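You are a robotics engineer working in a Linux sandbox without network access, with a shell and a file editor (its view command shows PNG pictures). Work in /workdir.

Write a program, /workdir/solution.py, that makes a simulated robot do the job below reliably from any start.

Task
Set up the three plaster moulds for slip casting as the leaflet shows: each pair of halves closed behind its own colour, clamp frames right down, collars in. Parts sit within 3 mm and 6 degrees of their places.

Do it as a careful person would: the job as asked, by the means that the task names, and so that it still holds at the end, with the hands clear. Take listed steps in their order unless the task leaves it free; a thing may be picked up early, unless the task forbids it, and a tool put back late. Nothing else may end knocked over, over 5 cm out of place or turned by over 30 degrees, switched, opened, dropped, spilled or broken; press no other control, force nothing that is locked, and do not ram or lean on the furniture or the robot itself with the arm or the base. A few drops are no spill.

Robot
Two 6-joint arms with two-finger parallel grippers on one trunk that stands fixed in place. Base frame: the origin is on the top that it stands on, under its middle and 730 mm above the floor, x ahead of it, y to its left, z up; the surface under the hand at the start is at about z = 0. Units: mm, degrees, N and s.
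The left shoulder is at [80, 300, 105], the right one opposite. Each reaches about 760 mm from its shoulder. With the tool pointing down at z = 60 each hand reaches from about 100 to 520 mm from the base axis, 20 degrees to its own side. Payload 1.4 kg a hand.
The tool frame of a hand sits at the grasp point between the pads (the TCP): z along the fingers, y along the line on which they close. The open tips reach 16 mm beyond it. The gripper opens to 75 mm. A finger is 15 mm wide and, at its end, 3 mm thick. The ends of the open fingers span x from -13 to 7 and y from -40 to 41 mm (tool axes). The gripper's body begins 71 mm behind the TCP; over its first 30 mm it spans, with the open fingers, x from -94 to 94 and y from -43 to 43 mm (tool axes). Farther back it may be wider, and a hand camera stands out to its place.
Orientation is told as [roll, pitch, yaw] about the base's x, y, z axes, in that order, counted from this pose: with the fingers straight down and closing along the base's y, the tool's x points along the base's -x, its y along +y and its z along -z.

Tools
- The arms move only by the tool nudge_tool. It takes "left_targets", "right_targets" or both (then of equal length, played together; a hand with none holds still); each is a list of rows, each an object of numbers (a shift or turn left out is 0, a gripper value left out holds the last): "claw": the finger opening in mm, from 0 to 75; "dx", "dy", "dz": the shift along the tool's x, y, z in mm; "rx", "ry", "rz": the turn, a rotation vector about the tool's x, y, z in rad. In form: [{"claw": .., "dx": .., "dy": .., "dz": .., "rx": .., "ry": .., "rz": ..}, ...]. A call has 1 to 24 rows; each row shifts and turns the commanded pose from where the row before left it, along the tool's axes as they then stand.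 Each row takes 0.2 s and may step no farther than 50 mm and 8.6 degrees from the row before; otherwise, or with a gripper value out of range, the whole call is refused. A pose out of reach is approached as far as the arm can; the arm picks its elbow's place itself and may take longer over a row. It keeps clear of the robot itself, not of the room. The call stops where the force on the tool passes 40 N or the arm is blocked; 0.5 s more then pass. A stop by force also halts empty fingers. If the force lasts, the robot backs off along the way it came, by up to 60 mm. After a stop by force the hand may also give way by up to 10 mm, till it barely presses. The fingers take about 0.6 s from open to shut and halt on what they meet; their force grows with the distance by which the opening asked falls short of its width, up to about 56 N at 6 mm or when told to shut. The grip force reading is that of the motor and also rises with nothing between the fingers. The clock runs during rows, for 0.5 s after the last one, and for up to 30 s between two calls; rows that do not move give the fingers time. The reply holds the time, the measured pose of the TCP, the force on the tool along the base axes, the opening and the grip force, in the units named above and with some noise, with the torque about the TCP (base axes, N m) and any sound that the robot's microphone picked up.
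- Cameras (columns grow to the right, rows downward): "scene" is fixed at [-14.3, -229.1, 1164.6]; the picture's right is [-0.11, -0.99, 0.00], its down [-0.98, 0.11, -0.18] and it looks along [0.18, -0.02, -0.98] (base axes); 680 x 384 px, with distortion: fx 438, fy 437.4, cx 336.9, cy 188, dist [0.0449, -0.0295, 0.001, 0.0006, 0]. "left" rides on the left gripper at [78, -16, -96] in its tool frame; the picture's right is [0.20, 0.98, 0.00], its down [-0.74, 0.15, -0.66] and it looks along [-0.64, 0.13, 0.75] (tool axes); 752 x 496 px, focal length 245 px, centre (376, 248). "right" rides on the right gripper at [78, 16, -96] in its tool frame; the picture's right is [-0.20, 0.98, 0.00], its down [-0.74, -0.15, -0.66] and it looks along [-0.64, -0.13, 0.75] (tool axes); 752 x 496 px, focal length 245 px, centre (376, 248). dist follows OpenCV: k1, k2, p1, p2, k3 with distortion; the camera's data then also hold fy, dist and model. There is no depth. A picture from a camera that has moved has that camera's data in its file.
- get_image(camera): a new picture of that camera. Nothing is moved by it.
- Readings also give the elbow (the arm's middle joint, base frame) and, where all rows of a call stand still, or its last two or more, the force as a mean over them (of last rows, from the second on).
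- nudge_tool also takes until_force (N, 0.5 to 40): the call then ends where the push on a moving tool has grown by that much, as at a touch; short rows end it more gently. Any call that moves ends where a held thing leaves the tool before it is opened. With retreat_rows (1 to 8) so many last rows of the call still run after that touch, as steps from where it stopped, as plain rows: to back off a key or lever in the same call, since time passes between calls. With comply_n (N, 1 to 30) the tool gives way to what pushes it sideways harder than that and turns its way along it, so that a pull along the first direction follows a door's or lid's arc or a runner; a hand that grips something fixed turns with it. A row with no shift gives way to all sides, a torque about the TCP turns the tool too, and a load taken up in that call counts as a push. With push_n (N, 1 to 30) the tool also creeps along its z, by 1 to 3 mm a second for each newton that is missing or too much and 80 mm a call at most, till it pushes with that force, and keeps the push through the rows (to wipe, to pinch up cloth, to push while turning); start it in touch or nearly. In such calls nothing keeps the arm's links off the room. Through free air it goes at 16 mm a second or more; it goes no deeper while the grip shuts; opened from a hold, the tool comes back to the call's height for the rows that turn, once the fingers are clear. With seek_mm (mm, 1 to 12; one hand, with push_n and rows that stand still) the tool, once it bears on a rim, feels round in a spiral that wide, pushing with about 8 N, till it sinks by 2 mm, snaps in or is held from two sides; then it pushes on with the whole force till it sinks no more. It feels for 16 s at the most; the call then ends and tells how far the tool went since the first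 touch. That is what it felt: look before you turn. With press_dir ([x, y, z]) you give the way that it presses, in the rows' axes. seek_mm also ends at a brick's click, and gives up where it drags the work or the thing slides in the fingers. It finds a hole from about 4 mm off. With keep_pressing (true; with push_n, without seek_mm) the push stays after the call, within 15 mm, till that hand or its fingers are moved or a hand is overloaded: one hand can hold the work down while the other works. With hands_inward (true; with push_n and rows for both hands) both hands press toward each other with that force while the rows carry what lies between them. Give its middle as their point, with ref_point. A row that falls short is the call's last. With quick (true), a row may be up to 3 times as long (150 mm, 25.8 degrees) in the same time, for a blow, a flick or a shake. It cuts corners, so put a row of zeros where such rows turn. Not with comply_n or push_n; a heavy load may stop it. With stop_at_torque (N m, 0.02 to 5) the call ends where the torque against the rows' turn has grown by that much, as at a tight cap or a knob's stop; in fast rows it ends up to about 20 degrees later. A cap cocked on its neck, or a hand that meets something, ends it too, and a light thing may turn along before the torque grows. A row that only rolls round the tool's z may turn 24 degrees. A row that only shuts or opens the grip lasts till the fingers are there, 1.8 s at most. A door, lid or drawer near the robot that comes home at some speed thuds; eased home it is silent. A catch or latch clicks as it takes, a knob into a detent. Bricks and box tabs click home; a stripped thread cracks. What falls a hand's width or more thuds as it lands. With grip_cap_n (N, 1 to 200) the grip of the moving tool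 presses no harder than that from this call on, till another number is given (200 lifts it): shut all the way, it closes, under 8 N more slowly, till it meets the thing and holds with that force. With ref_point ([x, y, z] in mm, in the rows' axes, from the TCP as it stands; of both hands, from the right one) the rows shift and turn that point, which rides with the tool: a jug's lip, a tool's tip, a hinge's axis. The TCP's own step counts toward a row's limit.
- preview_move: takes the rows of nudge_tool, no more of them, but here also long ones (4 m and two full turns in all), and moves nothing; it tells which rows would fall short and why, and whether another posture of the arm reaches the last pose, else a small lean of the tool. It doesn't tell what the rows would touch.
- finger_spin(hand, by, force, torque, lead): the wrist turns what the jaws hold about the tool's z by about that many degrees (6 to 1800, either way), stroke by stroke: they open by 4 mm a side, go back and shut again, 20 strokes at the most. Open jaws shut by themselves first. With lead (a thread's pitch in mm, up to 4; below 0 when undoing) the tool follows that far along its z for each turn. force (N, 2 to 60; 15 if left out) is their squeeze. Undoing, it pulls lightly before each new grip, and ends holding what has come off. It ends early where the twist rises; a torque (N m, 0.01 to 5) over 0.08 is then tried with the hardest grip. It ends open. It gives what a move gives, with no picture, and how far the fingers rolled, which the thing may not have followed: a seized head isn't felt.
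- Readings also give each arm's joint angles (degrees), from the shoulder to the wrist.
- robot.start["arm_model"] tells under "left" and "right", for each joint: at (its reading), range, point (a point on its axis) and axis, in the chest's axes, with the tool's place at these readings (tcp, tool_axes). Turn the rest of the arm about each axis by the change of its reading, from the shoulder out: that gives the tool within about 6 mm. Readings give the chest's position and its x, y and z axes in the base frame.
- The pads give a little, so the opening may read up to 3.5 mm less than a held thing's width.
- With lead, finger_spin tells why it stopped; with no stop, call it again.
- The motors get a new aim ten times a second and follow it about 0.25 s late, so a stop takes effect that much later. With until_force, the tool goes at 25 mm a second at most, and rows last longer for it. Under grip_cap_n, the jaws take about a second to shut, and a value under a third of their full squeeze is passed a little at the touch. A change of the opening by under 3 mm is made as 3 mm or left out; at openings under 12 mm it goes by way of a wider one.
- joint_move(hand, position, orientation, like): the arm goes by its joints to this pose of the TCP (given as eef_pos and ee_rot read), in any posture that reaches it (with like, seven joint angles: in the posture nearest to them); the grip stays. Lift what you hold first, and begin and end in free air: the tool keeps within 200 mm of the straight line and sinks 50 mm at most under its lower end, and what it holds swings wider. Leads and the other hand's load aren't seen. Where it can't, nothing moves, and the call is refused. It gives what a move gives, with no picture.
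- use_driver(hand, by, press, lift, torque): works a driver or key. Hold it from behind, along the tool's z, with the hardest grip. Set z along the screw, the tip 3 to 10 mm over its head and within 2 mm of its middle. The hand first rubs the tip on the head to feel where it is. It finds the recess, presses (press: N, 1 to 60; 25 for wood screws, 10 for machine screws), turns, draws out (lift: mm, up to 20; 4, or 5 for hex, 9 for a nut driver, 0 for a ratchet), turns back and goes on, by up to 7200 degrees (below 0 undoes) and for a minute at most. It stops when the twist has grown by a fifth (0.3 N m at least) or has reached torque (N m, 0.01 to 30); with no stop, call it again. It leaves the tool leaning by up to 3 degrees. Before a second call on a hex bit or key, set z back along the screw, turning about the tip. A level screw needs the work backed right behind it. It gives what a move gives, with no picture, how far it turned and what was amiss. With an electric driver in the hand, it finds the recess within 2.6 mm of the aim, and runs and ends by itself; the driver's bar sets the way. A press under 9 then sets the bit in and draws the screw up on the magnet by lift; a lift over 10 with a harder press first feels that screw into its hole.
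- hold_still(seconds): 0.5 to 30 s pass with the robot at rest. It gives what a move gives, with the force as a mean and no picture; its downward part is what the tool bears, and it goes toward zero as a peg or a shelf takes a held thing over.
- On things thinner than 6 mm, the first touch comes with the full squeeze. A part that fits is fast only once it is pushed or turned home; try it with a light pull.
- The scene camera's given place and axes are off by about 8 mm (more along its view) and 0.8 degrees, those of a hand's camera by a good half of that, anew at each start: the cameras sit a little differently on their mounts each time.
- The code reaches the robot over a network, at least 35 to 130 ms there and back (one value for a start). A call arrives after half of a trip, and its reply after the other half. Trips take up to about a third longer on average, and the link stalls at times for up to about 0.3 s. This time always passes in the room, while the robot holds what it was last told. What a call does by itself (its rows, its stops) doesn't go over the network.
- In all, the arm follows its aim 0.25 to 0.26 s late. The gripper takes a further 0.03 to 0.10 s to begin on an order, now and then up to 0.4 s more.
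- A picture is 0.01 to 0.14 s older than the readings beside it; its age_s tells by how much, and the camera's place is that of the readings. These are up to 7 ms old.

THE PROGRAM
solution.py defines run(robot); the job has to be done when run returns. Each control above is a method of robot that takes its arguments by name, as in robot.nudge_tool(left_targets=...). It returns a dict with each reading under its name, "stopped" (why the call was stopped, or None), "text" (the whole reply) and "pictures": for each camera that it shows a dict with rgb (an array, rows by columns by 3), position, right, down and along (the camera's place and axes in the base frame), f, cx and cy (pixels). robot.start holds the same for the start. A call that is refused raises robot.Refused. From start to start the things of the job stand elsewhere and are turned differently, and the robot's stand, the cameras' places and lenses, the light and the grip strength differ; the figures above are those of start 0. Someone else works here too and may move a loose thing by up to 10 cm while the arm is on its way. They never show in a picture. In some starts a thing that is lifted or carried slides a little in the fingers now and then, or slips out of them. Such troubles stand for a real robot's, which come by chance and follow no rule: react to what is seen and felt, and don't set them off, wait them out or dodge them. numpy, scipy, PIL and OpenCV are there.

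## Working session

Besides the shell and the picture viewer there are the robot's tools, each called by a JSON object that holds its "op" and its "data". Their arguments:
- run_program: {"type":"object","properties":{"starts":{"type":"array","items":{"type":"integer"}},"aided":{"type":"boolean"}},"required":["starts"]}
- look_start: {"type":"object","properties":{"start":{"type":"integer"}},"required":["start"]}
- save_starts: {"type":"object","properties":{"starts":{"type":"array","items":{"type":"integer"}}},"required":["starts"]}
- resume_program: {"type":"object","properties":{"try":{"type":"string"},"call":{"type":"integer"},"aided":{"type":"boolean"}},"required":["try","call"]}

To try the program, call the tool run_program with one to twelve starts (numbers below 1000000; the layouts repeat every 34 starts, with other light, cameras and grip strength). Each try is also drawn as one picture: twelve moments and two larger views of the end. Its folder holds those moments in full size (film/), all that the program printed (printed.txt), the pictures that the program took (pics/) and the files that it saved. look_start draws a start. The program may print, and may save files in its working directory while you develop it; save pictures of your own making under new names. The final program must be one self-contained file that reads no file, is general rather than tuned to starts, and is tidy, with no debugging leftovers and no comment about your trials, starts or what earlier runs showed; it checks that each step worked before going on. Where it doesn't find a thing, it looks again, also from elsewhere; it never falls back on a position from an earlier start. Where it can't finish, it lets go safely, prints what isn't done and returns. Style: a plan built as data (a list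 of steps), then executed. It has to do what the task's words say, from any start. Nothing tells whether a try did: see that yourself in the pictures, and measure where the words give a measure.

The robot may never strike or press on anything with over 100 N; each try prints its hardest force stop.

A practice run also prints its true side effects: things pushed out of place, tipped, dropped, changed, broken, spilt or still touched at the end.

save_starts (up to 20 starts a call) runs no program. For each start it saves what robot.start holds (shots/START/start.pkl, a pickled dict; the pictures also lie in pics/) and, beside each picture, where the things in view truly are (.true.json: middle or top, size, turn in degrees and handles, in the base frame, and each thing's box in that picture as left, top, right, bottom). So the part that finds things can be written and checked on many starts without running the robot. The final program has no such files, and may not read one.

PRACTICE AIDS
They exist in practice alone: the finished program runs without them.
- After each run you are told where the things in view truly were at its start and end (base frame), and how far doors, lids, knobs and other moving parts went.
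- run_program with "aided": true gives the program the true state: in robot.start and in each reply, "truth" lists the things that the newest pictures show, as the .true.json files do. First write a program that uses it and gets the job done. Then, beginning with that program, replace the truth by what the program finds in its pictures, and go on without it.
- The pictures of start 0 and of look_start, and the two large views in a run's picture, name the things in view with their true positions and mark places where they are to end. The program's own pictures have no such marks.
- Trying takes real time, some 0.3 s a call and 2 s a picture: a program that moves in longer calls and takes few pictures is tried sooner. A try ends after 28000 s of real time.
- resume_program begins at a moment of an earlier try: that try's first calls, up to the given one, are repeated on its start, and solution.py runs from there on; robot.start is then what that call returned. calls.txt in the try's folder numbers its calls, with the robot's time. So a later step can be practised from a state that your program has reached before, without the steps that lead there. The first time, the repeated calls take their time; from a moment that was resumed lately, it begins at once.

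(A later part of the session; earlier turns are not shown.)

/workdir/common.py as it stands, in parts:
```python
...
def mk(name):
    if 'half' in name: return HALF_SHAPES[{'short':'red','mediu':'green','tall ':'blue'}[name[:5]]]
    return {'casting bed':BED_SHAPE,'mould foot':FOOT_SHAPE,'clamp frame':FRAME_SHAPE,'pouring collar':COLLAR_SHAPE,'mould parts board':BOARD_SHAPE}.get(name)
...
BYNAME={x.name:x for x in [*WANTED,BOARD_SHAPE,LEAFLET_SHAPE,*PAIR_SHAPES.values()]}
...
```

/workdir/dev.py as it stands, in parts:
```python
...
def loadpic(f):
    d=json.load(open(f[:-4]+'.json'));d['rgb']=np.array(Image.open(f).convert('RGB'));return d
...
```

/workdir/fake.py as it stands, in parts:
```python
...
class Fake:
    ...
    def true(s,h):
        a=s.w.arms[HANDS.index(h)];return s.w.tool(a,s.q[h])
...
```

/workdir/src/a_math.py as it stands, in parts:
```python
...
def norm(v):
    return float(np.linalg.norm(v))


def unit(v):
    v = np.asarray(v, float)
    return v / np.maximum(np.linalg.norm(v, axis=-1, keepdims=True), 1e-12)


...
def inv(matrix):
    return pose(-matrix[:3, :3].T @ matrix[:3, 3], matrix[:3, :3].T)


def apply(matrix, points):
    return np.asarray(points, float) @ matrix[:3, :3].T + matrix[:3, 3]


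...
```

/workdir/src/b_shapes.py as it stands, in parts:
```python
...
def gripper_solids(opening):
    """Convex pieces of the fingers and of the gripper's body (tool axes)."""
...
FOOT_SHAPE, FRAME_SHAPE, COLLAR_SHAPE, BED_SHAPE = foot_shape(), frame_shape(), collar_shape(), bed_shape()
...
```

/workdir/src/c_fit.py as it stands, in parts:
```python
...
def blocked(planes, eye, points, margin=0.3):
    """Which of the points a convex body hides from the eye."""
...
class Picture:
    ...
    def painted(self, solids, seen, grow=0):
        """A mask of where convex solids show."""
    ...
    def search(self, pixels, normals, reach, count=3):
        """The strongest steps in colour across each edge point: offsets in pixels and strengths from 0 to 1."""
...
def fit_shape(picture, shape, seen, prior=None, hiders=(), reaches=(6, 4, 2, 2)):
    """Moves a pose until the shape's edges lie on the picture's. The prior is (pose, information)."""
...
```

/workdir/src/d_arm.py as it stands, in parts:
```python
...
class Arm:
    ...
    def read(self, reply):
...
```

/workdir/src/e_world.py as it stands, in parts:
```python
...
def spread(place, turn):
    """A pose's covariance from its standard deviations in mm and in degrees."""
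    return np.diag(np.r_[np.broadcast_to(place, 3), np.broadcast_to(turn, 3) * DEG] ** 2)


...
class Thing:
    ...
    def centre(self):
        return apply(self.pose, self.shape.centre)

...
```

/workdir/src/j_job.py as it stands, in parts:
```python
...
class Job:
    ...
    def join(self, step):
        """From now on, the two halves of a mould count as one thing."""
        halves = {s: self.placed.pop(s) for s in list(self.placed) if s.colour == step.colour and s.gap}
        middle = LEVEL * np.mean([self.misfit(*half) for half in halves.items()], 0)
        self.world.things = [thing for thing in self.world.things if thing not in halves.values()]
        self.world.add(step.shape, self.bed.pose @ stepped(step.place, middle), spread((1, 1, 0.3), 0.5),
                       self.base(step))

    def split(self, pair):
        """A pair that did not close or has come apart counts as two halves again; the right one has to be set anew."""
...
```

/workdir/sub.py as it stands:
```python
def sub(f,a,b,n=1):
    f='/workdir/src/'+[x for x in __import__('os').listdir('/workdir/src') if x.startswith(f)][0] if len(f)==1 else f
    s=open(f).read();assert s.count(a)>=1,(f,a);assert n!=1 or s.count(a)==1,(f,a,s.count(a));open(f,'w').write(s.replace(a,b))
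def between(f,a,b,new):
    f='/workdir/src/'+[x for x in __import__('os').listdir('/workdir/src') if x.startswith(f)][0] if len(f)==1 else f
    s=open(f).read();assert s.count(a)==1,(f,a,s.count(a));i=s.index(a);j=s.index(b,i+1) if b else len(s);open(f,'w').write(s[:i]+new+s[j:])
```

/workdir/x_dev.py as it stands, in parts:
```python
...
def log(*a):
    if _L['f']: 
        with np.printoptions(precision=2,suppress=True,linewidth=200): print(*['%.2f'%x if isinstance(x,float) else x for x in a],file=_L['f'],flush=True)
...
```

```bash
cd /workdir && mkdir -p old/v5 && cp -r src old/v5/ && cat src/c_fit.py | sed -n 60,231p && cat t_err.py tr.py
```

```text
        red, green, blue = np.moveaxis(np.log(image + 6), 2, 0)
        return green - red + 0.35, blue - green + 0.39, image.max(2)

    def painted(self, solids, seen, grow=0):
        """A mask of where convex solids show."""
        mask = np.zeros(self.free.shape, np.uint8)
        for corners in solids:
            there = apply(seen, corners)
            if there[:, 2].min() > 5:
                outline = cv2.convexHull(self.pixels(there).clip(-9000, 9000).astype(np.float32))
                cv2.fillConvexPoly(mask, (outline * 8).round().astype(np.int32), 1, shift=3)
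        if grow:
            mask = cv2.dilate(mask, disc(grow))
        return mask > 0

    def edge_maps(self):
        """For eight directions, how clearly an edge with that normal passes near each pixel."""
        if self.responses is None:
            image = cv2.GaussianBlur(self.smooth.astype(np.float32) / FINE, (0, 0), 0.7)
            gx, gy = (cv2.Sobel(image, -1, *order, scale=1 / 8) for order in ((1, 0), (0, 1)))
            add = np.ones((1, 3), np.float32)
            xx, xy, yy = (cv2.transform(a, add) for a in (gx * gx, gx * gy, gy * gy))
            least = 1.2 + 0.003 * cv2.transform(image, add)
            strength = np.clip((np.sqrt(xx + yy) / least - 1) / 2.5, 0, 1) * self.free
            maps = []
            for turn in np.arange(8) * math.pi / 8:
                c, s = math.cos(turn), math.sin(turn)
                share = (c * c * xx + 2 * c * s * xy + s * s * yy) / (xx + yy + 1e-6)
                share *= share
                maps.append(cv2.GaussianBlur(strength * share * share, (0, 0), 1.0))
            maps = 127 * np.array(maps)
            self.responses = np.pad((maps - 0.6 * maps.mean(0)).round().astype(np.int8), ((0, 0), (PAD, PAD), (PAD, PAD)))
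        return self.responses

    def slide(self, shape, seen, reach, hiders=(), most=140):
        """Slides the shape's outline over the picture; gives the best score and the pose that goes with it."""
        _, pixels, normals, weights = self.edges(shape, seen, hiders)
        if len(pixels) < 12:
            return 0.0, seen
        every = 1 + len(pixels) // most
        pixels, normals, weights = pixels[::every], normals[::every], weights[::every].astype(np.float32)
        reach = int(min(reach, PAD))
        kinds = np.round(np.arctan2(normals[:, 1], normals[:, 0]) / (math.pi / 8)).astype(int) % 8
        cells = pixels.round().astype(int) + PAD - reach
        windows = np.lib.stride_tricks.sliding_window_view(self.edge_maps(), (2 * reach + 1,) * 2, (1, 2))
        scores = np.tensordot(weights / weights.sum() / 127, windows[kinds, cells[:, 1], cells[:, 0]], 1)
        row, column = np.unravel_index(scores.argmax(), scores.shape)
        middle = pixels.mean(0)
        before, after = self.rays(np.array([middle, middle + (column - reach, row - reach)]))
        depth = apply(seen, shape.centre)[2]
        return float(scores[row, column]), shifted(seen, (after - before) * depth)

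    def rays(self, pixels):
        return np.column_stack([(pixels - self.middle) / self.f, np.ones(len(pixels))])

    def pixels(self, points):
        """Where points, given in the camera's axes, show."""
        return self.f * points[:, :2] / np.maximum(points[:, 2:], 1.0) + self.middle

    def shows(self, pixels):
        inside = ((pixels > 3) & (pixels < self.size - 4)).all(1)
        cells = np.where(inside[:, None], pixels, 0).round().astype(int)
        return inside & self.free[cells[:, 1], cells[:, 0]]

    def edges(self, shape, seen, hiders=()):
        """The model's edge points (own axes) with their pixels, image normals and weights."""
        points, tangents, weights = visible_edges(shape, inv(seen)[:3, 3])
        there = apply(seen, points)
        pixels = self.pixels(there)
        keep = self.shows(pixels) & (there[:, 2] > 20)
        for other, place in hiders:
            back = inv(place)
            for planes in other.planes:
                keep &= ~blocked(planes, back[:3, 3], apply(back, there), 0.5)
        along = self.pixels(apply(seen, points + tangents)) - pixels
        weights = weights * np.minimum(1, np.linalg.norm(along, axis=1) * shape.spacing / 3)
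        normals = unit(along[:, ::-1] * (1, -1))
        return points[keep], pixels[keep], normals[keep], weights[keep]

    def search(self, pixels, normals, reach, count=3):
        """The strongest steps in colour across each edge point: offsets in pixels and strengths from 0 to 1."""
        steps = np.arange(-reach - 2, reach + 3)
        profile = 0
        for side in (-1.3, 0, 1.3):
            at = (pixels + side * normals[:, ::-1] * (1, -1))[:, None] + steps[:, None] * normals[:, None]
            profile = profile + cv2.remap(self.smooth, at.astype(np.float32), None, cv2.INTER_CUBIC,
                                          borderMode=cv2.BORDER_REPLICATE) / (3 * FINE)
        slope = np.linalg.norm(profile[:, 2:] - profile[:, :-2], axis=2) / 2
        before, here, after = slope[:, :-2], slope[:, 1:-1], slope[:, 2:]
        least = 1.5 + 0.012 * profile[:, 2:-2].mean(2)
        peaks = np.where((here > before) & (here >= after) & (here > least), here, 0)
        where = steps[2:-2] + (before - after) / np.minimum(2 * (before - 2 * here + after), -1e-6)
        best = np.argsort(-peaks, axis=1)[:, :count]
        peaks, least, where = (np.take_along_axis(a, best, 1) for a in (peaks, least, where))
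        strength = np.clip((peaks - least) / (3 * least), 0, 1) * np.sqrt(peaks / np.maximum(peaks[:, :1], 1e-6))
        return np.where(peaks > 0, where, 0), strength

    def slopes(self, points, seen, normals):
        """How far each point moves along its image normal for a step of the pose in the camera's axes."""
        there = apply(seen, points)
        scale = self.f / there[:, 2:]
        pull = np.column_stack([normals, -(normals * there[:, :2]).sum(1) / there[:, 2]]) * scale
        return np.hstack([pull, np.cross(there - seen[:3, 3], pull)])


@dataclass
class Fit:
    seen: np.ndarray          # the thing's pose in the camera's axes
    info: np.ndarray          # how sharply the picture alone fixes that pose
    pull: np.ndarray          # the picture's pull away from it, where a prior held it back
    support: float            # the share of its visible edges that were found
    length: float             # the weight of its visible edges


def fit_shape(picture, shape, seen, prior=None, hiders=(), reaches=(6, 4, 2, 2)):
    """Moves a pose until the shape's edges lie on the picture's. The prior is (pose, information)."""
    anchor, stiffness = prior or (seen, np.diag([1 / 30 ** 2] * 3 + [1 / (20 * DEG) ** 2] * 3))
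    for reach in reaches:
        points, pixels, normals, weights = picture.edges(shape, seen, hiders)
        if len(points) < 8:
            return Fit(seen, np.zeros((6, 6)), np.zeros(6), 0.0, 0.0)
        where, strength = picture.search(pixels, normals, reach)
        for width in (0.6 * reach, 0.4 * reach, 0.3 * reach):
            moved = ((picture.pixels(apply(seen, points)) - pixels) * normals).sum(1)
            gaps = where - moved[:, None]
            belief = strength * np.exp(-0.5 * (gaps / width) ** 2)
            choice = belief.argmax(1)[:, None]
            gaps, belief = np.take_along_axis(gaps, choice, 1)[:, 0], np.take_along_axis(belief, choice, 1)[:, 0]
            slopes = picture.slopes(points, seen, normals)
            weighted = slopes.T * (belief * weights / max(1.0, 0.3 * reach) ** 2)
            info, pull = weighted @ slopes, weighted @ gaps
            step = np.linalg.solve(info + stiffness, pull + stiffness @ offset(seen, anchor))
            seen = stepped(seen, step)
    found = np.sqrt(strength) * np.exp(-0.5 * ((where - moved[:, None]) / 0.9) ** 2)
    return Fit(seen, info, pull - info @ step, float(found.max(1) @ weights / weights.sum()), float(weights.sum()))


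def track(picture, shape, seen, doubt, hiders=()):
    """Fits a shape near where it is expected; doubt is the covariance of that pose."""
    points, pixels, normals, _ = picture.edges(shape, seen, hiders)
    if len(points) < 8:
        return fit_shape(picture, shape, seen, hiders=hiders, reaches=(2,))
    slopes = picture.slopes(points, seen, normals)
    bends = slopes - normals @ np.linalg.lstsq(normals, slopes, rcond=0.05)[0]
    sway, bend = (math.sqrt(((s @ doubt) * s).sum(1).mean()) for s in (slopes, bends))
    prior, start = (seen, np.linalg.inv(2 * doubt)), seen
    if sway > 1.2:
        count = int(min(bend ** 2 * 1.5, 60))
        steps = np.random.default_rng(0).multivariate_normal(np.zeros(6), doubt, count)
        across = np.diag([1.0, 1.0, 0, 0, 0, 0]) * (shape.radius < 100)
        tries = [picture.slide(shape, stepped(seen, step - across @ step), 3 + 4 * sway, hiders)
                 for step in [np.zeros(6), *steps]]
        start = max(tries, key=lambda t: t[0])[1]
    reaches = (3, 2, 2) if bend < 0.8 else (5, 3, 2, 2) if bend < 2 else (8, 6, 4, 3, 2, 2)
    return fit_shape(picture, shape, start, prior, hiders, reaches)


def find_mount(picture, hand, opening, given):
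    """The camera's true pose on its hand, from where the fingers show; given is its nominal pose."""
    shape, seen = finger_shape(hand, opening), inv(given)
    prior = seen, np.diag([1 / 5.0 ** 2] * 3 + [1 / (0.3 * DEG) ** 2] * 3)
    tries = [picture.slide(shape, shifted(seen, depth * Z), 26) for depth in range(-15, 16, 3)]
    fit = fit_shape(picture, shape, max(tries, key=lambda t: t[0])[1], prior, reaches=(5, 3, 2, 2))
    return inv(fit.seen)


def find_gains(picture):
    """The gains that undo a camera's colour cast, from the brown board that fills much of its first picture."""
    a, b, light = picture.tints()
    brown = (abs(a) < 0.14) & (abs(a - b) < 0.07) & (abs(light - 130) < 70)
    levels = np.cumsum([0, *(np.median(np.r_[tint[brown], np.zeros(500)]) for tint in (a, b))])
    return np.exp(levels.max() - levels)
# t_err.py run a b [hand]: per view, fitted places (camera @ fit) minus truth
import sys
exec(open('common.py').read())
d=pickle.load(open(glob.glob(f'runs/{sys.argv[1]}*')[0]+'/log.pkl','rb'));seen=set()
for v in d['views']:
    if not int(sys.argv[2])<=v['n']<=int(sys.argv[3]) or len(sys.argv)>4 and v['hand'][0]!=sys.argv[4]: continue
    if v['n'] in seen: continue
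    last=[w for w in d['views'] if w['n']==v['n']][-1];seen.add(v['n']);v=last;s=''
    for name,T,sup,ln,post in v['fits'][:5]:
        sh=BYNAME[name];c=sh.centre.copy()
        if 'half' in name: c[0]=-12.5
        p=apply(v['camera']@T,c);ts=[t for k in range(v['n'],-1,-1) for t in d['truth'].get(k,[]) if mk(t['name']) is sh][:4]
        if ts: e=p-min((t['centre'] for t in ts),key=lambda t:norm(t-p));s+=' %s%d(%d %d %d)'%(name[:3],100*sup,*e.round())
    print(v['n'],v['hand'][0],s)
# tr.py run n1,n2..: true places of things on the bed (bed axes) as last seen up to view n
import sys,glob,pickle,numpy as np
r=glob.glob(f'/workdir/runs/{sys.argv[1]}*')[0];T=pickle.load(open(r+'/log.pkl','rb'))['truth']
for n in map(int,sys.argv[2].split(',')):
    n=min(n,max(T));bed=next(t for k in range(n,-1,-1) for t in T.get(k,[]) if t['name']=='casting bed')
    a=np.radians(bed['yaw']);R=np.array([[np.cos(a),np.sin(a),0],[-np.sin(a),np.cos(a),0],[0,0,1]])
    out=[]
    for t in T[n]:
        p=R@(np.array(t['centre'])-bed['centre'])-[0,3,0]
        if t['name']!='casting bed' and 'board' not in t['name'] and (len(sys.argv)>3 or abs(p[0])<190 and abs(p[1])<70):
            k=int(np.clip(round(p[0]/105),-1,1));per=180 if 'half' in t['name'] else 90
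            out.append((k,p[2],'%s%s(%.1f %.1f z%d y%d t%d)'%('rbg'[k+1],':'+t['name'].replace('mould ','').replace(' half','').split()[-1],p[0]-105*k,p[1],t['centre'][2],(t['yaw']-bed['yaw']+per/2)%per-per/2,t.get('tilt',0))))
    print(n,'bed',bed['centre'],bed['yaw'],bed['tilt'],' '.join(o[2] for o in sorted(out)))
```

```bash
cd /workdir && export OMP_NUM_THREADS=1 OPENBLAS_NUM_THREADS=1 && cat > t_ins.py <<'E'
# t_ins.py RUNprefix: believed minus true place of the load against its pair, before each first dip
import sys,re
exec(open('common.py').read())
for r in sorted(glob.glob(f'runs/{sys.argv[1]}*')):
    d=pickle.load(open(r+'/log.pkl','rb'));V={v['n']:v for v in d['views']};n=None;what=None;out=[]
    for l in open(r+'/log.txt'):
        if l.startswith('look'): n=int(l.split()[1])
        if l.startswith('== DO'): what=l.split()[2:6];k=0
        if l.startswith('dip') and what[0] in('frame','collar') and V[n]['load']:
            v=V[n];name,L=v['load'][0];sh=BYNAME[name];cam=v['camera']
            pf=[f for f in v['fits'] if f[0]==what[3]+' pair'];k+=1
            if not pf: continue
            P=cam@pf[0][4];Lw=cam@L;bel=apply(Lw,sh.centre)-apply(P,BYNAME[pf[0][0]].centre)
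            T=d['truth'].get(n,[]);hs=[np.array(t['centre']) for t in T if 'half' in t['name'] and norm(np.array(t['centre'])[:2]-P[:2,3])<40]
            ls=[t for t in T if mk(t['name']) is sh and norm(np.array(t['centre'])-apply(Lw,sh.centre))<25]
            if len(hs)!=2 or not ls: continue
            tru=np.array(ls[0]['centre'])-np.mean(hs,0);ray=unit(apply(Lw,sh.centre)-cam[:3,3]);h=unit(ray*(1,1,0));s=np.cross(Z,h);e=bel-tru
            out.append('%s%s%d n%d true(%.1f %.1f) err(far %.1f side %.1f up %.1f) ray %.1f gap %.1f'%(what[0][0],what[3][0],k,n,tru@h,tru@s,e@h,e@s,e[2],e@ray,norm(hs[0]-hs[1])-25))
    print(r[5:]);print('\n'.join('   '+o for o in out))
E
python t_ins.py 018
```

```text
018_start34

018_start35
   fr1 n266 true(-1.8 -0.3) err(far 1.2 side 0.3 up -1.5) ray 1.9 gap 0.0
   fb1 n279 true(-3.2 0.2) err(far 2.1 side 0.0 up -0.8) ray 2.2 gap -0.6
   fg1 n295 true(-3.6 -0.5) err(far 1.9 side 0.5 up -1.2) ray 2.3 gap -0.6
   cr1 n311 true(-0.3 -1.0) err(far -0.4 side 0.2 up 0.3) ray -0.5 gap 0.6
   fr1 n331 true(-3.1 -0.8) err(far 2.2 side 0.6 up -2.1) ray 3.0 gap 0.0
   cr1 n346 true(-1.3 0.9) err(far 1.0 side -0.3 up -1.8) ray 1.9 gap 2.0
   fr1 n391 true(-3.1 -0.8) err(far 1.8 side 0.4 up -1.8) ray 2.6 gap 0.0
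   fr2 n398 true(-3.8 -1.0) err(far 2.7 side 1.3 up -1.7) ray 3.2 gap 1.4
   fr3 n402 true(-3.1 -0.8) err(far 3.2 side 0.5 up -2.2) ray 3.9 gap 2.8
   fr4 n407 true(-5.3 -0.9) err(far 3.2 side 0.4 up -1.7) ray 3.4 gap 2.8
   fr5 n412 true(-5.6 -0.2) err(far 4.2 side 0.5 up -2.4) ray 4.7 gap 1.4
   fr6 n419 true(-4.0 -0.4) err(far 3.1 side 0.0 up -1.6) ray 3.4 gap 2.8
   fr1 n476 true(-1.4 -1.2) err(far 1.4 side 1.0 up -2.3) ray 2.7 gap 0.0
   fb1 n488 true(-2.5 0.3) err(far 2.1 side -0.1 up -0.6) ray 2.1 gap 0.0
018_start36
   fb1 n243 true(-2.0 -0.5) err(far 2.1 side 0.2 up -1.2) ray 2.4 gap 0.3
   fg1 n260 true(-2.0 -1.0) err(far 2.5 side 0.6 up -1.4) ray 2.8 gap -0.7
   fr1 n277 true(-0.5 -0.5) err(far 0.9 side 0.4 up -0.6) ray 1.0 gap 0.2
   cb1 n292 true(1.0 -0.4) err(far -1.4 side 0.7 up -0.5) ray -0.7 gap 0.3
   cg1 n302 true(-0.8 -0.7) err(far 0.9 side 0.8 up -1.6) ray 1.7 gap 1.3
   cg2 n310 true(-0.7 -0.7) err(far 1.0 side 0.5 up -1.6) ray 1.8 gap 1.3
   cr1 n322 true(0.3 -1.5) err(far -0.6 side 0.9 up -0.0) ray -0.4 gap 0.3
018_start38

018_start39
   fg1 n220 true(-2.0 -0.4) err(far 2.1 side 0.6 up -1.5) ray 2.6 gap 0.3
   fg2 n225 true(-3.0 -0.3) err(far 2.9 side 0.6 up -2.1) ray 3.6 gap 0.3
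   fb1 n235 true(-2.5 -0.3) err(far 2.6 side 0.1 up -1.6) ray 3.1 gap 0.5
   fr1 n256 true(-2.2 -0.3) err(far 2.4 side 0.5 up -2.1) ray 3.2 gap -0.7
   cr1 n274 true(0.4 -1.7) err(far 0.5 side 0.7 up -1.1) ray 1.1 gap 0.3
   cb1 n286 true(-1.2 -0.9) err(far 1.0 side 0.7 up -0.5) ray 1.1 gap 1.5
   cg1 n298 true(-0.1 0.5) err(far 0.6 side -0.4 up -1.7) ray 1.4 gap 0.3
   fg1 n321 true(-1.0 -0.4) err(far 1.4 side 0.6 up -1.7) ray 2.2 gap 0.3
   cg1 n337 true(0.2 0.4) err(far -0.8 side -0.8 up -1.2) ray 0.7 gap 0.3
018_start47

018_start48
   fg1 n225 true(-2.8 1.6) err(far 1.7 side 0.1 up -1.6) ray 2.3 gap 0.3
   fr1 n238 true(-2.9 0.6) err(far 1.5 side 0.5 up -1.7) ray 2.2 gap 0.2
   fb1 n251 true(-3.6 1.4) err(far 1.8 side 0.1 up -2.1) ray 2.8 gap 0.4
   fb2 n266 true(2.7 2.3) err(far 1.2 side -0.2 up -2.4) ray 2.7 gap 0.6
   fb3 n274 true(5.0 1.4) err(far -0.7 side 0.7 up -1.3) ray 0.9 gap 7.1
   fb4 n282 true(2.2 0.2) err(far -0.3 side 0.9 up -2.0) ray 1.7 gap 7.6
   fb5 n290 true(8.3 2.8) err(far -5.5 side 0.4 up -1.9) ray -0.6 gap 11.1
018_start52

018_start57
   fr1 n249 true(-2.8 1.6) err(far 1.7 side -0.2 up -2.1) ray 2.7 gap 1.5
   fr2 n253 true(-3.5 0.8) err(far 2.0 side 0.5 up -2.9) ray 3.5 gap 1.1
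   fr3 n261 true(-2.7 1.7) err(far 2.2 side 0.1 up -2.5) ray 3.3 gap 1.2
   fb1 n273 true(-4.7 2.4) err(far 2.9 side -0.3 up -2.2) ray 3.6 gap 0.3
   fb2 n278 true(-3.4 1.8) err(far 1.9 side -0.2 up -2.3) ray 2.9 gap 0.3
   fg1 n302 true(-2.8 -2.2) err(far 2.2 side -0.6 up -1.9) ray 2.9 gap 0.5
   fg2 n309 true(-2.9 -3.2) err(far 2.1 side -0.1 up -1.6) ray 2.7 gap 0.2
   cr1 n325 true(1.3 -1.7) err(far -0.2 side -0.5 up -1.2) ray 0.6 gap 0.2
   cb1 n338 true(-1.5 -3.8) err(far 0.3 side 0.6 up 0.0) ray 0.2 gap 1.3
   cg1 n355 true(-0.0 -4.0) err(far -0.7 side 0.2 up -0.9) ray 0.1 gap 0.3
   cb1 n370 true(-3.3 -2.6) err(far 1.5 side -0.6 up -0.5) ray 1.5 gap 1.3
   cb1 n388 true(-2.9 -3.7) err(far 1.0 side -0.6 up 0.7) ray 0.3 gap 2.3
018_start62
   fr1 n227 true(-2.2 -1.3) err(far 1.7 side 0.3 up -0.4) ray 1.7 gap 0.5
   fb1 n240 true(-1.6 0.0) err(far 1.1 side -0.0 up -0.4) ray 1.2 gap 0.5
   fg1 n254 true(-2.2 0.4) err(far 2.2 side -0.4 up -0.8) ray 2.3 gap -0.7
   cr1 n269 true(1.9 -2.1) err(far -1.6 side 1.7 up -1.1) ray -0.4 gap 1.3
   cr2 n277 true(2.0 -2.0) err(far -1.0 side 1.5 up -0.3) ray -0.5 gap 1.3
   cb1 n291 true(-1.3 -0.7) err(far 0.6 side 0.2 up -0.2) ray 0.6 gap 0.3
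   cg1 n300 true(1.6 0.7) err(far -1.6 side -0.5 up 1.4) ray -2.2 gap 0.3
   cg2 n308 true(2.0 2.3) err(far -1.7 side -1.8 up 1.0) ray -2.0 gap 1.2
   cg3 n316 true(3.6 1.9) err(far -2.5 side -1.1 up 1.4) ray -2.8 gap 2.3
   cg4 n324 true(-3.8 -1.0) err(far -2.4 side -0.6 up 1.3) ray -2.6 gap 1.2
   cg5 n332 true(1.4 2.1) err(far -0.9 side -0.2 up 1.1) ray -1.4 gap 2.3
   cg6 n340 true(-3.6 -8.4) err(far -1.4 side -0.4 up 0.0) ray -1.1 gap 1.2
   cg1 n361 true(1.0 -0.6) err(far -0.9 side 0.9 up -0.5) ray -0.3 gap 0.1
   fg1 n417 true(-2.0 -0.5) err(far 2.0 side 0.8 up -1.0) ray 2.2 gap 0.3
   cg1 n432 true(-2.0 0.5) err(far 1.2 side -0.5 up -0.6) ray 1.3 gap 0.3
   cg2 n440 true(-1.5 -0.9) err(far 2.3 side 0.8 up -1.1) ray 2.5 gap 1.2
   fg1 n489 true(-2.0 0.1) err(far 1.4 side 0.3 up -0.9) ray 1.6 gap -0.7
   fg2 n499 true(0.0 1.0) err(far -0.0 side -0.5 up -1.8) ray 1.2 gap 2.2
   fg3 n509 true(2.5 0.9) err(far -1.1 side -2.1 up -2.2) ray 0.7 gap 5.1
   fg4 n517 true(2.0 2.0) err(far -3.4 side -2.6 up -2.1) ray -1.1 gap 9.2
```

```bash
cd /workdir && export OMP_NUM_THREADS=1 OPENBLAS_NUM_THREADS=1 && cat vw.py && cat dev.py | head -60 && python vw.py 018_start39 220,235 90 2 raw && cp v/a.png v/b.png && python vw.py 018_start39 220,235 90 2 post
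```

```text
# vw.py run n1,n2,.. [radius|full] [cols] [raw]: overlay of logged fits -> v/a.png
import sys
exec(open('/workdir/common.py').read())
r=glob.glob(f'/workdir/runs/{sys.argv[1]}*')[0];d=pickle.load(open(r+'/log.pkl','rb'));fs=[f for f in sorted(glob.glob(r+'/pics/*t.png'),key=lambda f:int(os.path.basename(f).split('_')[0])) if not os.path.basename(f).startswith('000')]
names={x.name:x for x in [*WANTED,BOARD_SHAPE,*PAIR_SHAPES.values()]};V={v['n']:v for v in d['views']};ims=[];ns=[int(x) for x in sys.argv[2].split(',')]
R=sys.argv[3] if len(sys.argv)>3 else '110';cols=int(sys.argv[4]) if len(sys.argv)>4 else 2;mode=sys.argv[5] if len(sys.argv)>5 else 'fit'
for n in ns:
    v=V[n];p=Picture(loadpic(fs[n]));items=[(names[f[0]],f[4] if mode=='post' else f[1]) for f in v['fits']]+[(names[a],T) for a,T in v['load']]
    if R=='full': x0,y0,x1,y1=0,0,752,496;sc=1400/cols/752
    else:
        c=p.pixels(apply(inv(v['mount']),[[0,0,22]]))[0];k=int(R);x0,y0=(c-k).astype(int);x1,y1=x0+2*k,y0+2*k;sc=1400/cols/2/k
    im=np.array(Image.fromarray(p.rgb).crop((x0,y0,x1,y1)).resize((round((x1-x0)*sc),round((y1-y0)*sc)),Image.BICUBIC))
    for i,(s,T) in enumerate(items if mode!='raw' else []):
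        for q in p.edges(s,T,[it for j,it in enumerate(items) if j!=i and it[0] is not BOARD_SHAPE])[1]:
            cv2.circle(im,tuple(np.round(((q-(x0,y0)+0.5)*sc-0.5)*4).astype(int).tolist()),5 if sc>1.5 else 2,(255,0,255) if i>=len(v['fits']) else (0,255,255),-1,cv2.LINE_AA,2)
    ims.append(np.ascontiguousarray(im[::-1,::-1]))
sheet(ims,'/workdir/v/a.png',cols,[str(n) for n in ns])
import glob,json,os,pickle,time
KEEP=1
from PIL import Image
for _f in sorted(glob.glob('/workdir/src/*.py')): exec(compile(open(_f).read(),_f,'exec'))
exec(open('/workdir/x_dev.py').read())
np.set_printoptions(precision=2,suppress=True,linewidth=170)
def loadpic(f):
    d=json.load(open(f[:-4]+'.json'));d['rgb']=np.array(Image.open(f).convert('RGB'));return d
def overlay(pic,items,scale=4,r=None,size=None):
    """items: (shape,seen). returns upright crop"""
    px=np.vstack([pic.edges(s,T)[1] for s,T in items])
    if r=='full': x0,y0,x1,y1=0,0,pic.size[0],pic.size[1]
    else:
        c=(px.min(0)+px.max(0))/2 if len(px) else pic.size/2
        r=r or (int((px.max(0)-px.min(0)).max()/2+10) if len(px) else 100)
        x0,y0=(c-r).astype(int);x1,y1=x0+2*r,y0+2*r
        if size: scale=size/(2*r)
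    im=np.array(Image.fromarray(pic.rgb).crop((x0,y0,x1,y1)).resize((round((x1-x0)*scale),round((y1-y0)*scale)),Image.BICUBIC))
    for p in px: cv2.circle(im,tuple(np.round(((p-(x0,y0)+0.5)*scale-0.5)*4).astype(int).tolist()),4 if scale>1.5 else 2,(0,255,255),-1,cv2.LINE_AA,2)
    return np.ascontiguousarray(im[::-1,::-1])
def sheet(ims,out,cols=4,labels=None):
    h=max(i.shape[0] for i in ims);w=max(i.shape[1] for i in ims)
    M=np.zeros((h*((len(ims)+cols-1)//cols),w*cols,3),np.uint8)
    for k,i in enumerate(ims):
        i=i.copy()
        if labels: cv2.putText(i,labels[k],(3,13),0,0.45,(0,255,0),1,cv2.LINE_AA)
        M[k//cols*h:k//cols*h+i.shape[0],k%cols*w:k%cols*w+i.shape[1]]=i
    Image.fromarray(M).save(out)
def truths(start):
    th={}
    for c in ['scene','left','right']:
        for t in json.load(open(f'/workdir/shots/{start%34}/pics/000_{c}.true.json'))['things']: th[(t['name'],tuple(t['centre']))]=t
    return list(th.values())
```

View /workdir/v/a.png

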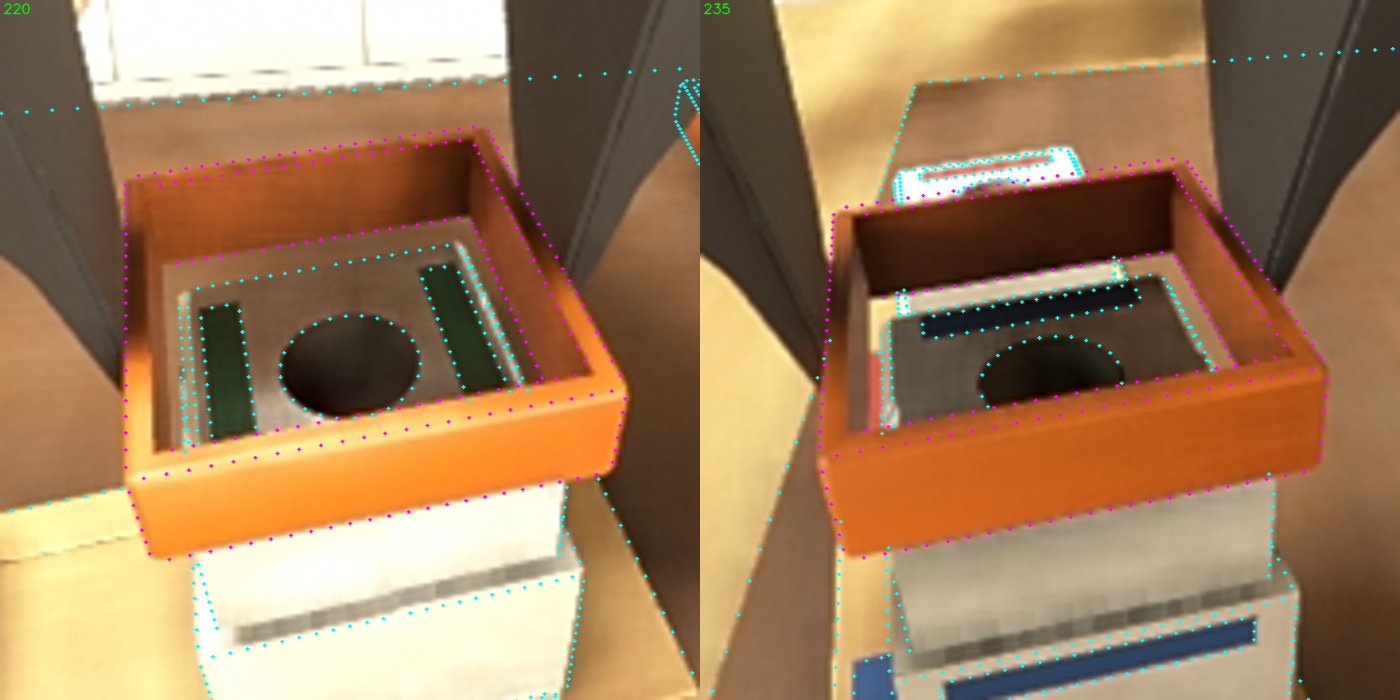

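View /workdir/v/b.png

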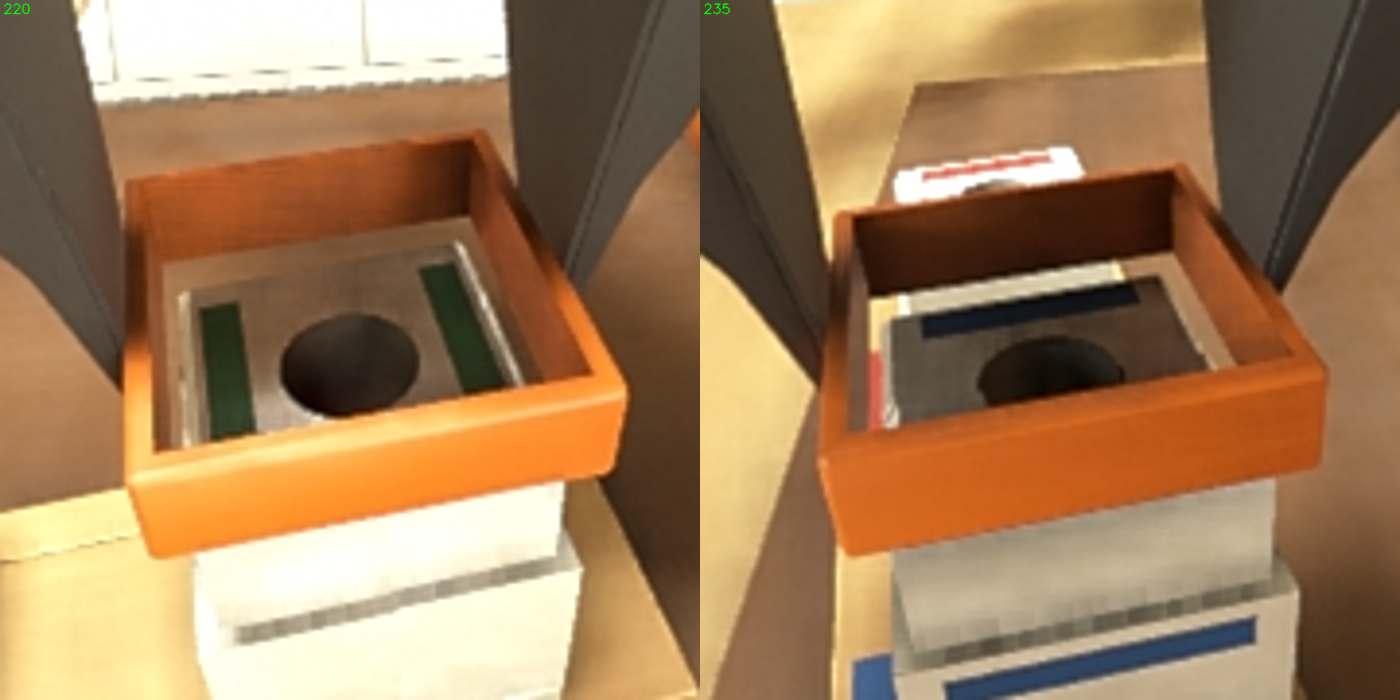

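```bash
cd /workdir && export OMP_NUM_THREADS=1 OPENBLAS_NUM_THREADS=1 && cat > t_bias.py <<'E'
# collects (picture, load pose, others' poses, true relative place) before each dip -> bias.pkl
import sys,re
exec(open('common.py').read())
S=[]
def tc(sh):
    c=sh.centre.copy()
    if 'half' in sh.name: c[0]=-12.5
    return c
for r in sorted(glob.glob('runs/018*')):
    d=pickle.load(open(r+'/log.pkl','rb'));V={v['n']:v for v in d['views']};n=None;what=None;ns=[]
    fs=[f for f in sorted(glob.glob(r+'/pics/*t.png'),key=lambda f:int(os.path.basename(f).split('_')[0])) if not os.path.basename(f).startswith('000')]
    for l in open(r+'/log.txt'):
        if l.startswith('look'): n=int(l.split()[1]);ns.append(n)
        if l.startswith('== DO'): what=l.split()[2:7];k=0;ns=[]
        if l.startswith('  drive'): w=float(re.search(r' w([\d.]+)',l).group(1))
        if l.startswith('dip') and k==0 and what[0]!='closed':
            k=1
            for m in ns[-3:]:
                v=V[m]
                if not v['load']: continue
                name,L=v['load'][0];sh=BYNAME[name];cam=v['camera'];T=d['truth'].get(m,[])
                ls=[t for t in T if mk(t['name']) is sh and norm(np.array(t['centre'])-apply(cam@L,tc(sh)))<12]
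                if not ls: continue
                others=[]
                for f in v['fits']:
                    s2=BYNAME[f[0]];p=apply(cam@f[4],tc(s2))
                    if 'pair' in f[0]:
                        hs=[t['centre'] for t in T if 'half' in t['name'] and norm(np.array(t['centre'])[:2]-p[:2])<30];tr=np.mean(hs,0) if len(hs)==2 else None
                    else:
                        hs=[t['centre'] for t in T if mk(t['name']) is s2 and norm(np.array(t['centre'])-p)<20];tr=np.array(hs[0]) if hs else None
                    others.append((f[0],f[4],tr,f[2]))
                S.append(dict(run=r,n=m,file=fs[m],what=what,name=name,L=L,cam=cam,true=np.array(ls[0]['centre'],float),others=others,opening=w,mount=v['mount'],hand=v['hand']))
pickle.dump(S,open('bias.pkl','wb'));print(len(S))
from collections import defaultdict
E=defaultdict(list)
for s in S:
    sh=BYNAME[s['name']];cam=s['cam'];p=apply(cam@s['L'],tc(sh));ray=unit(p-cam[:3,3]);h=unit(ray*(1,1,0));sd=np.cross(Z,h)
    for name,T,tr,sup in s['others']:
        if tr is None or name=='board': continue
        q=apply(cam@T,tc(BYNAME[name]))
        if name!='bed' and norm((q-p)[:2])>45: continue
        e=(p-q)-(s['true']-tr);E[s['name'].split()[-1],name.split()[-1]].append([e@h,e@sd,e[2],e@ray])
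for k,e in sorted(E.items()): e=np.array(e);print(k,len(e),'far side up ray',np.median(e,0),e.std(0))
E
python t_bias.py
```

```text
348
('collar', 'bed') 59 far side up ray [-0.34  0.08  0.29 -0.49] [0.97 0.83 0.8  0.97]
('collar', 'foot') 15 far side up ray [-0.11 -0.11 -0.37 -0.39] [0.74 0.84 0.71 0.58]
('collar', 'frame') 57 far side up ray [-0.59  0.24  0.77 -0.77] [0.67 0.54 0.72 0.75]
('collar', 'pair') 55 far side up ray [ 0.21  0.17 -0.6   0.67] [0.86 0.66 0.71 0.84]
('foot', 'bed') 77 far side up ray [ 0.35 -0.08 -0.06  0.24] [0.85 0.77 0.58 0.73]
('frame', 'bed') 69 far side up ray [ 1.3   0.22 -0.69  1.55] [1.31 1.07 0.7  1.18]
('frame', 'foot') 18 far side up ray [ 1.29  0.04 -1.16  1.82] [0.54 1.02 0.6  0.59]
('frame', 'pair') 64 far side up ray [ 1.96  0.07 -1.56  2.41] [0.55 0.45 0.57 0.59]
('half', 'bed') 138 far side up ray [-0.25  0.21  0.96 -0.93] [0.66 0.96 0.6  0.65]
('half', 'foot') 75 far side up ray [-0.07 -0.26  0.69 -0.61] [0.8  0.84 0.73 0.86]
('half', 'half') 64 far side up ray [-0.16  0.21  0.01 -0.17] [0.48 0.58 0.46 0.5 ]
```

```bash
cd /workdir && export OMP_NUM_THREADS=1 OPENBLAS_NUM_THREADS=1 && sed -n 1,60p src/c_fit.py && cat > t_bias2.py <<'E'
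import sys,copy
exec(open('common.py').read())
S=pickle.load(open('bias.pkl','rb'))
def tc(sh):
    c=sh.centre.copy()
    if 'half' in sh.name: c[0]=-12.5
    return c
def swollen(sh,by,sel=None):
    s=copy.copy(sh);n=sh.faces+sh.others;real=np.linalg.norm(sh.faces-sh.others,axis=1)>0.5
    if sel is not None: real&=sel(sh)
    s.points=sh.points+by*unit(n)*real[:,None];return s
def pic(s):
    p=Picture(loadpic(s['file']));p.free=~p.painted(gripper_solids(s['opening']),inv(s['mount']),3);return p
weak=np.linalg.inv(spread(6,3))
from collections import defaultdict
E=defaultdict(list)
outer=lambda sh:np.abs(sh.points[:,:2]).max(1)>28
for s in [s for s in S if s['name']=='frame'][::2]:
    p=pic(s);cam=s['cam'];pr=[o for o in s['others'] if 'pair' in o[0] and o[2] is not None and norm(o[2][:2]-s['true'][:2])<20]
    if not pr: continue
    name,T,tr,_=pr[0];P=BYNAME[name];ray=unit(apply(s['L'],FRAME_SHAPE.centre));true=cam[:3,:3].T@(s['true']-tr)
    q0=apply(T,P.centre);p0=apply(s['L'],FRAME_SHAPE.centre);E['logged'].append([(p0-q0-true)@ray,0])
    for by in (0,-.2,-.4,-.6,-.8):
        for nm,sel in (('all',None),('outer',outer)):
            f=fit_shape(p,swollen(FRAME_SHAPE,by,sel),s['L'],(s['L'],weak),(),(3,2,2,2,2));E['frame',nm,by].append([(apply(f.seen,FRAME_SHAPE.centre)-q0-true)@ray,f.support])
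    for by in (-.2,0,.2,.4):
        f=fit_shape(p,swollen(P,by),T,(T,weak),[(FRAME_SHAPE,s['L'])],(3,2,2,2,2));E['pair',by].append([(apply(f.seen,P.centre)-q0)@ray,f.support])
for k,e in E.items(): e=np.array(e);print(k,len(e),'%.2f +-%.2f sup %.3f'%(np.median(e[:,0]),e[:,0].std(),e[:,1].mean()))
E
python t_bias2.py
```

```text
# ---------------------------------------------------------------- fitting shapes to pictures

def blocked(planes, eye, points, margin=0.3):
    """Which of the points a convex body hides from the eye."""
    at_eye = planes[:, :3] @ eye + planes[:, 3] + margin
    at_point = points @ planes[:, :3].T + planes[:, 3] + margin
    with np.errstate(divide="ignore", invalid="ignore"):
        crossing = at_eye / (at_eye - at_point)
    enters = np.where(at_eye > 0, np.where(at_point > 0, 2.0, crossing), 0).max(1)
    leaves = np.where((at_eye <= 0) & (at_point > 0), crossing, 1).min(1)
    return enters < leaves


def visible_edges(shape, eye):
    """Points, tangents and weights of the edges that show from an eye given in the shape's axes."""
    view = unit(eye - shape.points)
    a, b = (view * shape.faces).sum(1), (view * shape.others).sum(1)
    front, back = np.maximum(a, b), np.minimum(a, b)
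    rim = back < 0.0
    keep = (front > 0.12) & (rim | ((back > 0.15) & (shape.weights > 0)))
    points, tangents = shape.points[keep], shape.tangents[keep]
    weights = (np.abs(shape.weights) * np.where(rim, 1, 0.6))[keep]
    for radius, low, high in shape.barrels:
        reach = math.hypot(eye[0], eye[1])
        if reach > radius + 1:
            heights = np.linspace(low + 2, high - 2, 5)
            for turn in math.atan2(eye[1], eye[0]) + np.array([-1, 1]) * math.acos(radius / reach):
                points = np.vstack([points, [(radius * math.cos(turn), radius * math.sin(turn), z) for z in heights]])
                tangents, weights = np.vstack([tangents, np.tile(Z, (5, 1))]), np.r_[weights, np.ones(5)]
    hidden = np.zeros(len(points), bool)
    for planes in shape.planes:
        hidden |= blocked(planes, eye, points)
    return points[~hidden], tangents[~hidden], weights[~hidden]


def disc(radius):
    return cv2.getStructuringElement(cv2.MORPH_ELLIPSE, (2 * radius + 1, 2 * radius + 1))


PAD = 48
FINE = 64                         # pictures are kept as whole numbers, in this many steps to a grey level


class Picture:
    def __init__(self, data):
        self.rgb = np.asarray(data["rgb"]) if "KEEP" in globals() else None  #DEV
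        self.smooth = cv2.GaussianBlur(np.asarray(data["rgb"], np.int16) * FINE, (0, 0), 0.7)
        self.f, self.middle = data["f"], np.array([data["cx"], data["cy"]]) - 0.5
        self.size = np.array(self.smooth.shape[1::-1])
        u, _, vt = np.linalg.svd(np.column_stack([data["right"], data["down"], data["along"]]))
        self.camera = pose(data["position"], u @ vt)
        self.free = np.ones(self.smooth.shape[:2], bool)
        self.responses = None

    def tints(self, gains=1.0):
        """For each pixel: its log ratios of green to red and of blue to green, less the board's; and its brightness."""
        image = np.minimum(self.smooth * np.float32(gains / FINE), 255)
        red, green, blue = np.moveaxis(np.log(image + 6), 2, 0)
logged 34 2.34 +-0.57 sup 0.000
('frame', 'all', 0) 34 2.67 +-0.62 sup 0.779
('frame', 'outer', 0) 34 2.67 +-0.62 sup 0.779
('frame', 'all', -0.2) 34 1.73 +-0.59 sup 0.816
('frame', 'outer', -0.2) 34 1.82 +-0.60 sup 0.802
('frame', 'all', -0.4) 34 0.67 +-0.58 sup 0.824
('frame', 'outer', -0.4) 34 0.98 +-0.59 sup 0.822
('frame', 'all', -0.6) 34 2.34 +-0.57 sup 0.000
('frame', 'outer', -0.6) 34 -4.06 +-3.69 sup 0.930
('frame', 'all', -0.8) 34 2.34 +-0.57 sup 0.000
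('frame', 'outer', -0.8) 34 -4.06 +-3.69 sup 0.930
('pair', -0.2) 34 -1.02 +-0.58 sup 0.756
('pair', 0) 34 -0.26 +-0.55 sup 0.752
('pair', 0.2) 34 0.43 +-0.58 sup 0.744
('pair', 0.4) 34 1.18 +-0.63 sup 0.730
```

```bash
cd /workdir && export OMP_NUM_THREADS=1 OPENBLAS_NUM_THREADS=1 && python - <<'E'
exec(open('sub.py').read())
sub('c',"def blocked(planes, eye, points, margin=0.3):","def blocked(planes, eye, points, margin=0.45):")
sub('c',"keep &= ~blocked(planes, back[:3, 3], apply(back, there), 0.5)","keep &= ~blocked(planes, back[:3, 3], apply(back, there))")
E
cat > t_bias2.py <<'E'
import sys,copy
exec(open('common.py').read())
S=pickle.load(open('bias.pkl','rb'))
def tc(sh):
    c=sh.centre.copy()
    if 'half' in sh.name: c[0]=-12.5
    return c
def swollen(sh,by,sel=None):
    s=copy.copy(sh);n=sh.faces+sh.others;real=np.linalg.norm(sh.faces-sh.others,axis=1)>0.5
    s.points=sh.points+by*unit(n)*real[:,None];s.barrels=[(r+by*0,a,b) for r,a,b in sh.barrels];return s
def pic(s):
    p=Picture(loadpic(s['file']));p.free=~p.painted(gripper_solids(s['opening']),inv(s['mount']),3);return p
weak=np.linalg.inv(spread(6,3))
from collections import defaultdict
E=defaultdict(list)
for s in S[::2]:
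    p=pic(s);cam=s['cam'];sh=BYNAME[s['name']];k=s['name'].split()[-1]
    pr=[o for o in s['others'] if o[2] is not None and ('pair' in o[0] and norm(o[2][:2]-s['true'][:2])<20 if k in('frame','collar') else o[0]=='bed')]
    if not pr: continue
    name,T,tr,_=pr[0];P=BYNAME[name];ray=unit(apply(s['L'],tc(sh)));true=cam[:3,:3].T@(s['true']-tr)
    q0=apply(T,P.centre);h=cam[:3,:3].T@unit((cam[:3,:3]@ray)*(1,1,0))
    for by in (0.2,0,-.2,-.4,-.5,-.6):
        f=fit_shape(p,swollen(sh,by),s['L'],(s['L'],weak),(),(3,2,2,2,2));e=apply(f.seen,tc(sh))-q0-true;E[k,by].append([e@ray,f.support,e@h])
        if k=='foot':
            f=fit_shape(p,swollen(P,by),T,(T,weak),[(sh,s['L'])],(3,2,2,2,2));e=apply(f.seen,inv(T)[:3,:3]@apply(s['L'],tc(sh))+inv(T)[:3,3])-apply(s['L'],tc(sh));E['bed',by].append([e@ray,f.support,e@h])
for k,e in sorted(E.items()): e=np.array(e);print(k,len(e),'ray %.2f +-%.2f sup %.3f far %.2f'%(np.median(e[:,0]),e[:,0].std(),e[:,1].mean(),np.median(e[:,2])))
E
python t_bias2.py
```

```text
('bed', -0.6) 40 ray -1.19 +-0.51 sup 0.806 far -0.25
('bed', -0.5) 40 ray -0.99 +-0.45 sup 0.824 far -0.24
('bed', -0.4) 40 ray -0.80 +-0.40 sup 0.836 far -0.20
('bed', -0.2) 40 ray -0.40 +-0.33 sup 0.843 far -0.09
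('bed', 0) 40 ray -0.03 +-0.27 sup 0.828 far -0.00
('bed', 0.2) 40 ray 0.39 +-0.37 sup 0.797 far 0.10
('collar', -0.6) 27 ray -3.32 +-0.90 sup 0.828 far -2.48
('collar', -0.5) 27 ray -3.53 +-1.09 sup 0.747 far -2.26
('collar', -0.4) 27 ray -2.56 +-1.03 sup 0.767 far -1.78
('collar', -0.2) 27 ray -0.97 +-0.93 sup 0.797 far -0.91
('collar', 0) 27 ray 0.44 +-0.86 sup 0.802 far -0.07
('collar', 0.2) 27 ray 1.87 +-0.83 sup 0.788 far 1.08
('foot', -0.6) 40 ray -2.46 +-0.80 sup 0.885 far -1.30
('foot', -0.5) 40 ray -2.13 +-0.80 sup 0.875 far -1.07
('foot', -0.4) 40 ray -1.65 +-0.81 sup 0.877 far -0.80
('foot', -0.2) 40 ray -0.72 +-0.81 sup 0.879 far -0.26
('foot', 0) 40 ray 0.18 +-0.81 sup 0.875 far 0.27
('foot', 0.2) 40 ray 1.07 +-0.90 sup 0.871 far 0.77
('frame', -0.6) 30 ray -0.30 +-0.62 sup 0.790 far -0.20
('frame', -0.5) 30 ray 0.25 +-0.61 sup 0.806 far 0.24
('frame', -0.4) 30 ray 0.74 +-0.59 sup 0.817 far 0.61
('frame', -0.2) 30 ray 1.75 +-0.61 sup 0.811 far 1.39
('frame', 0) 30 ray 2.71 +-0.75 sup 0.779 far 2.08
('frame', 0.2) 30 ray 3.80 +-0.78 sup 0.730 far 2.71
('half', -0.6) 69 ray -2.54 +-1.23 sup 0.753 far -1.23
('half', -0.5) 69 ray -2.23 +-1.06 sup 0.757 far -1.09
('half', -0.4) 69 ray -2.06 +-0.96 sup 0.758 far -1.08
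('half', -0.2) 69 ray -1.56 +-1.01 sup 0.755 far -0.71
('half', 0) 69 ray -1.07 +-0.99 sup 0.737 far -0.46
('half', 0.2) 69 ray -0.83 +-1.08 sup 0.709 far -0.20
```

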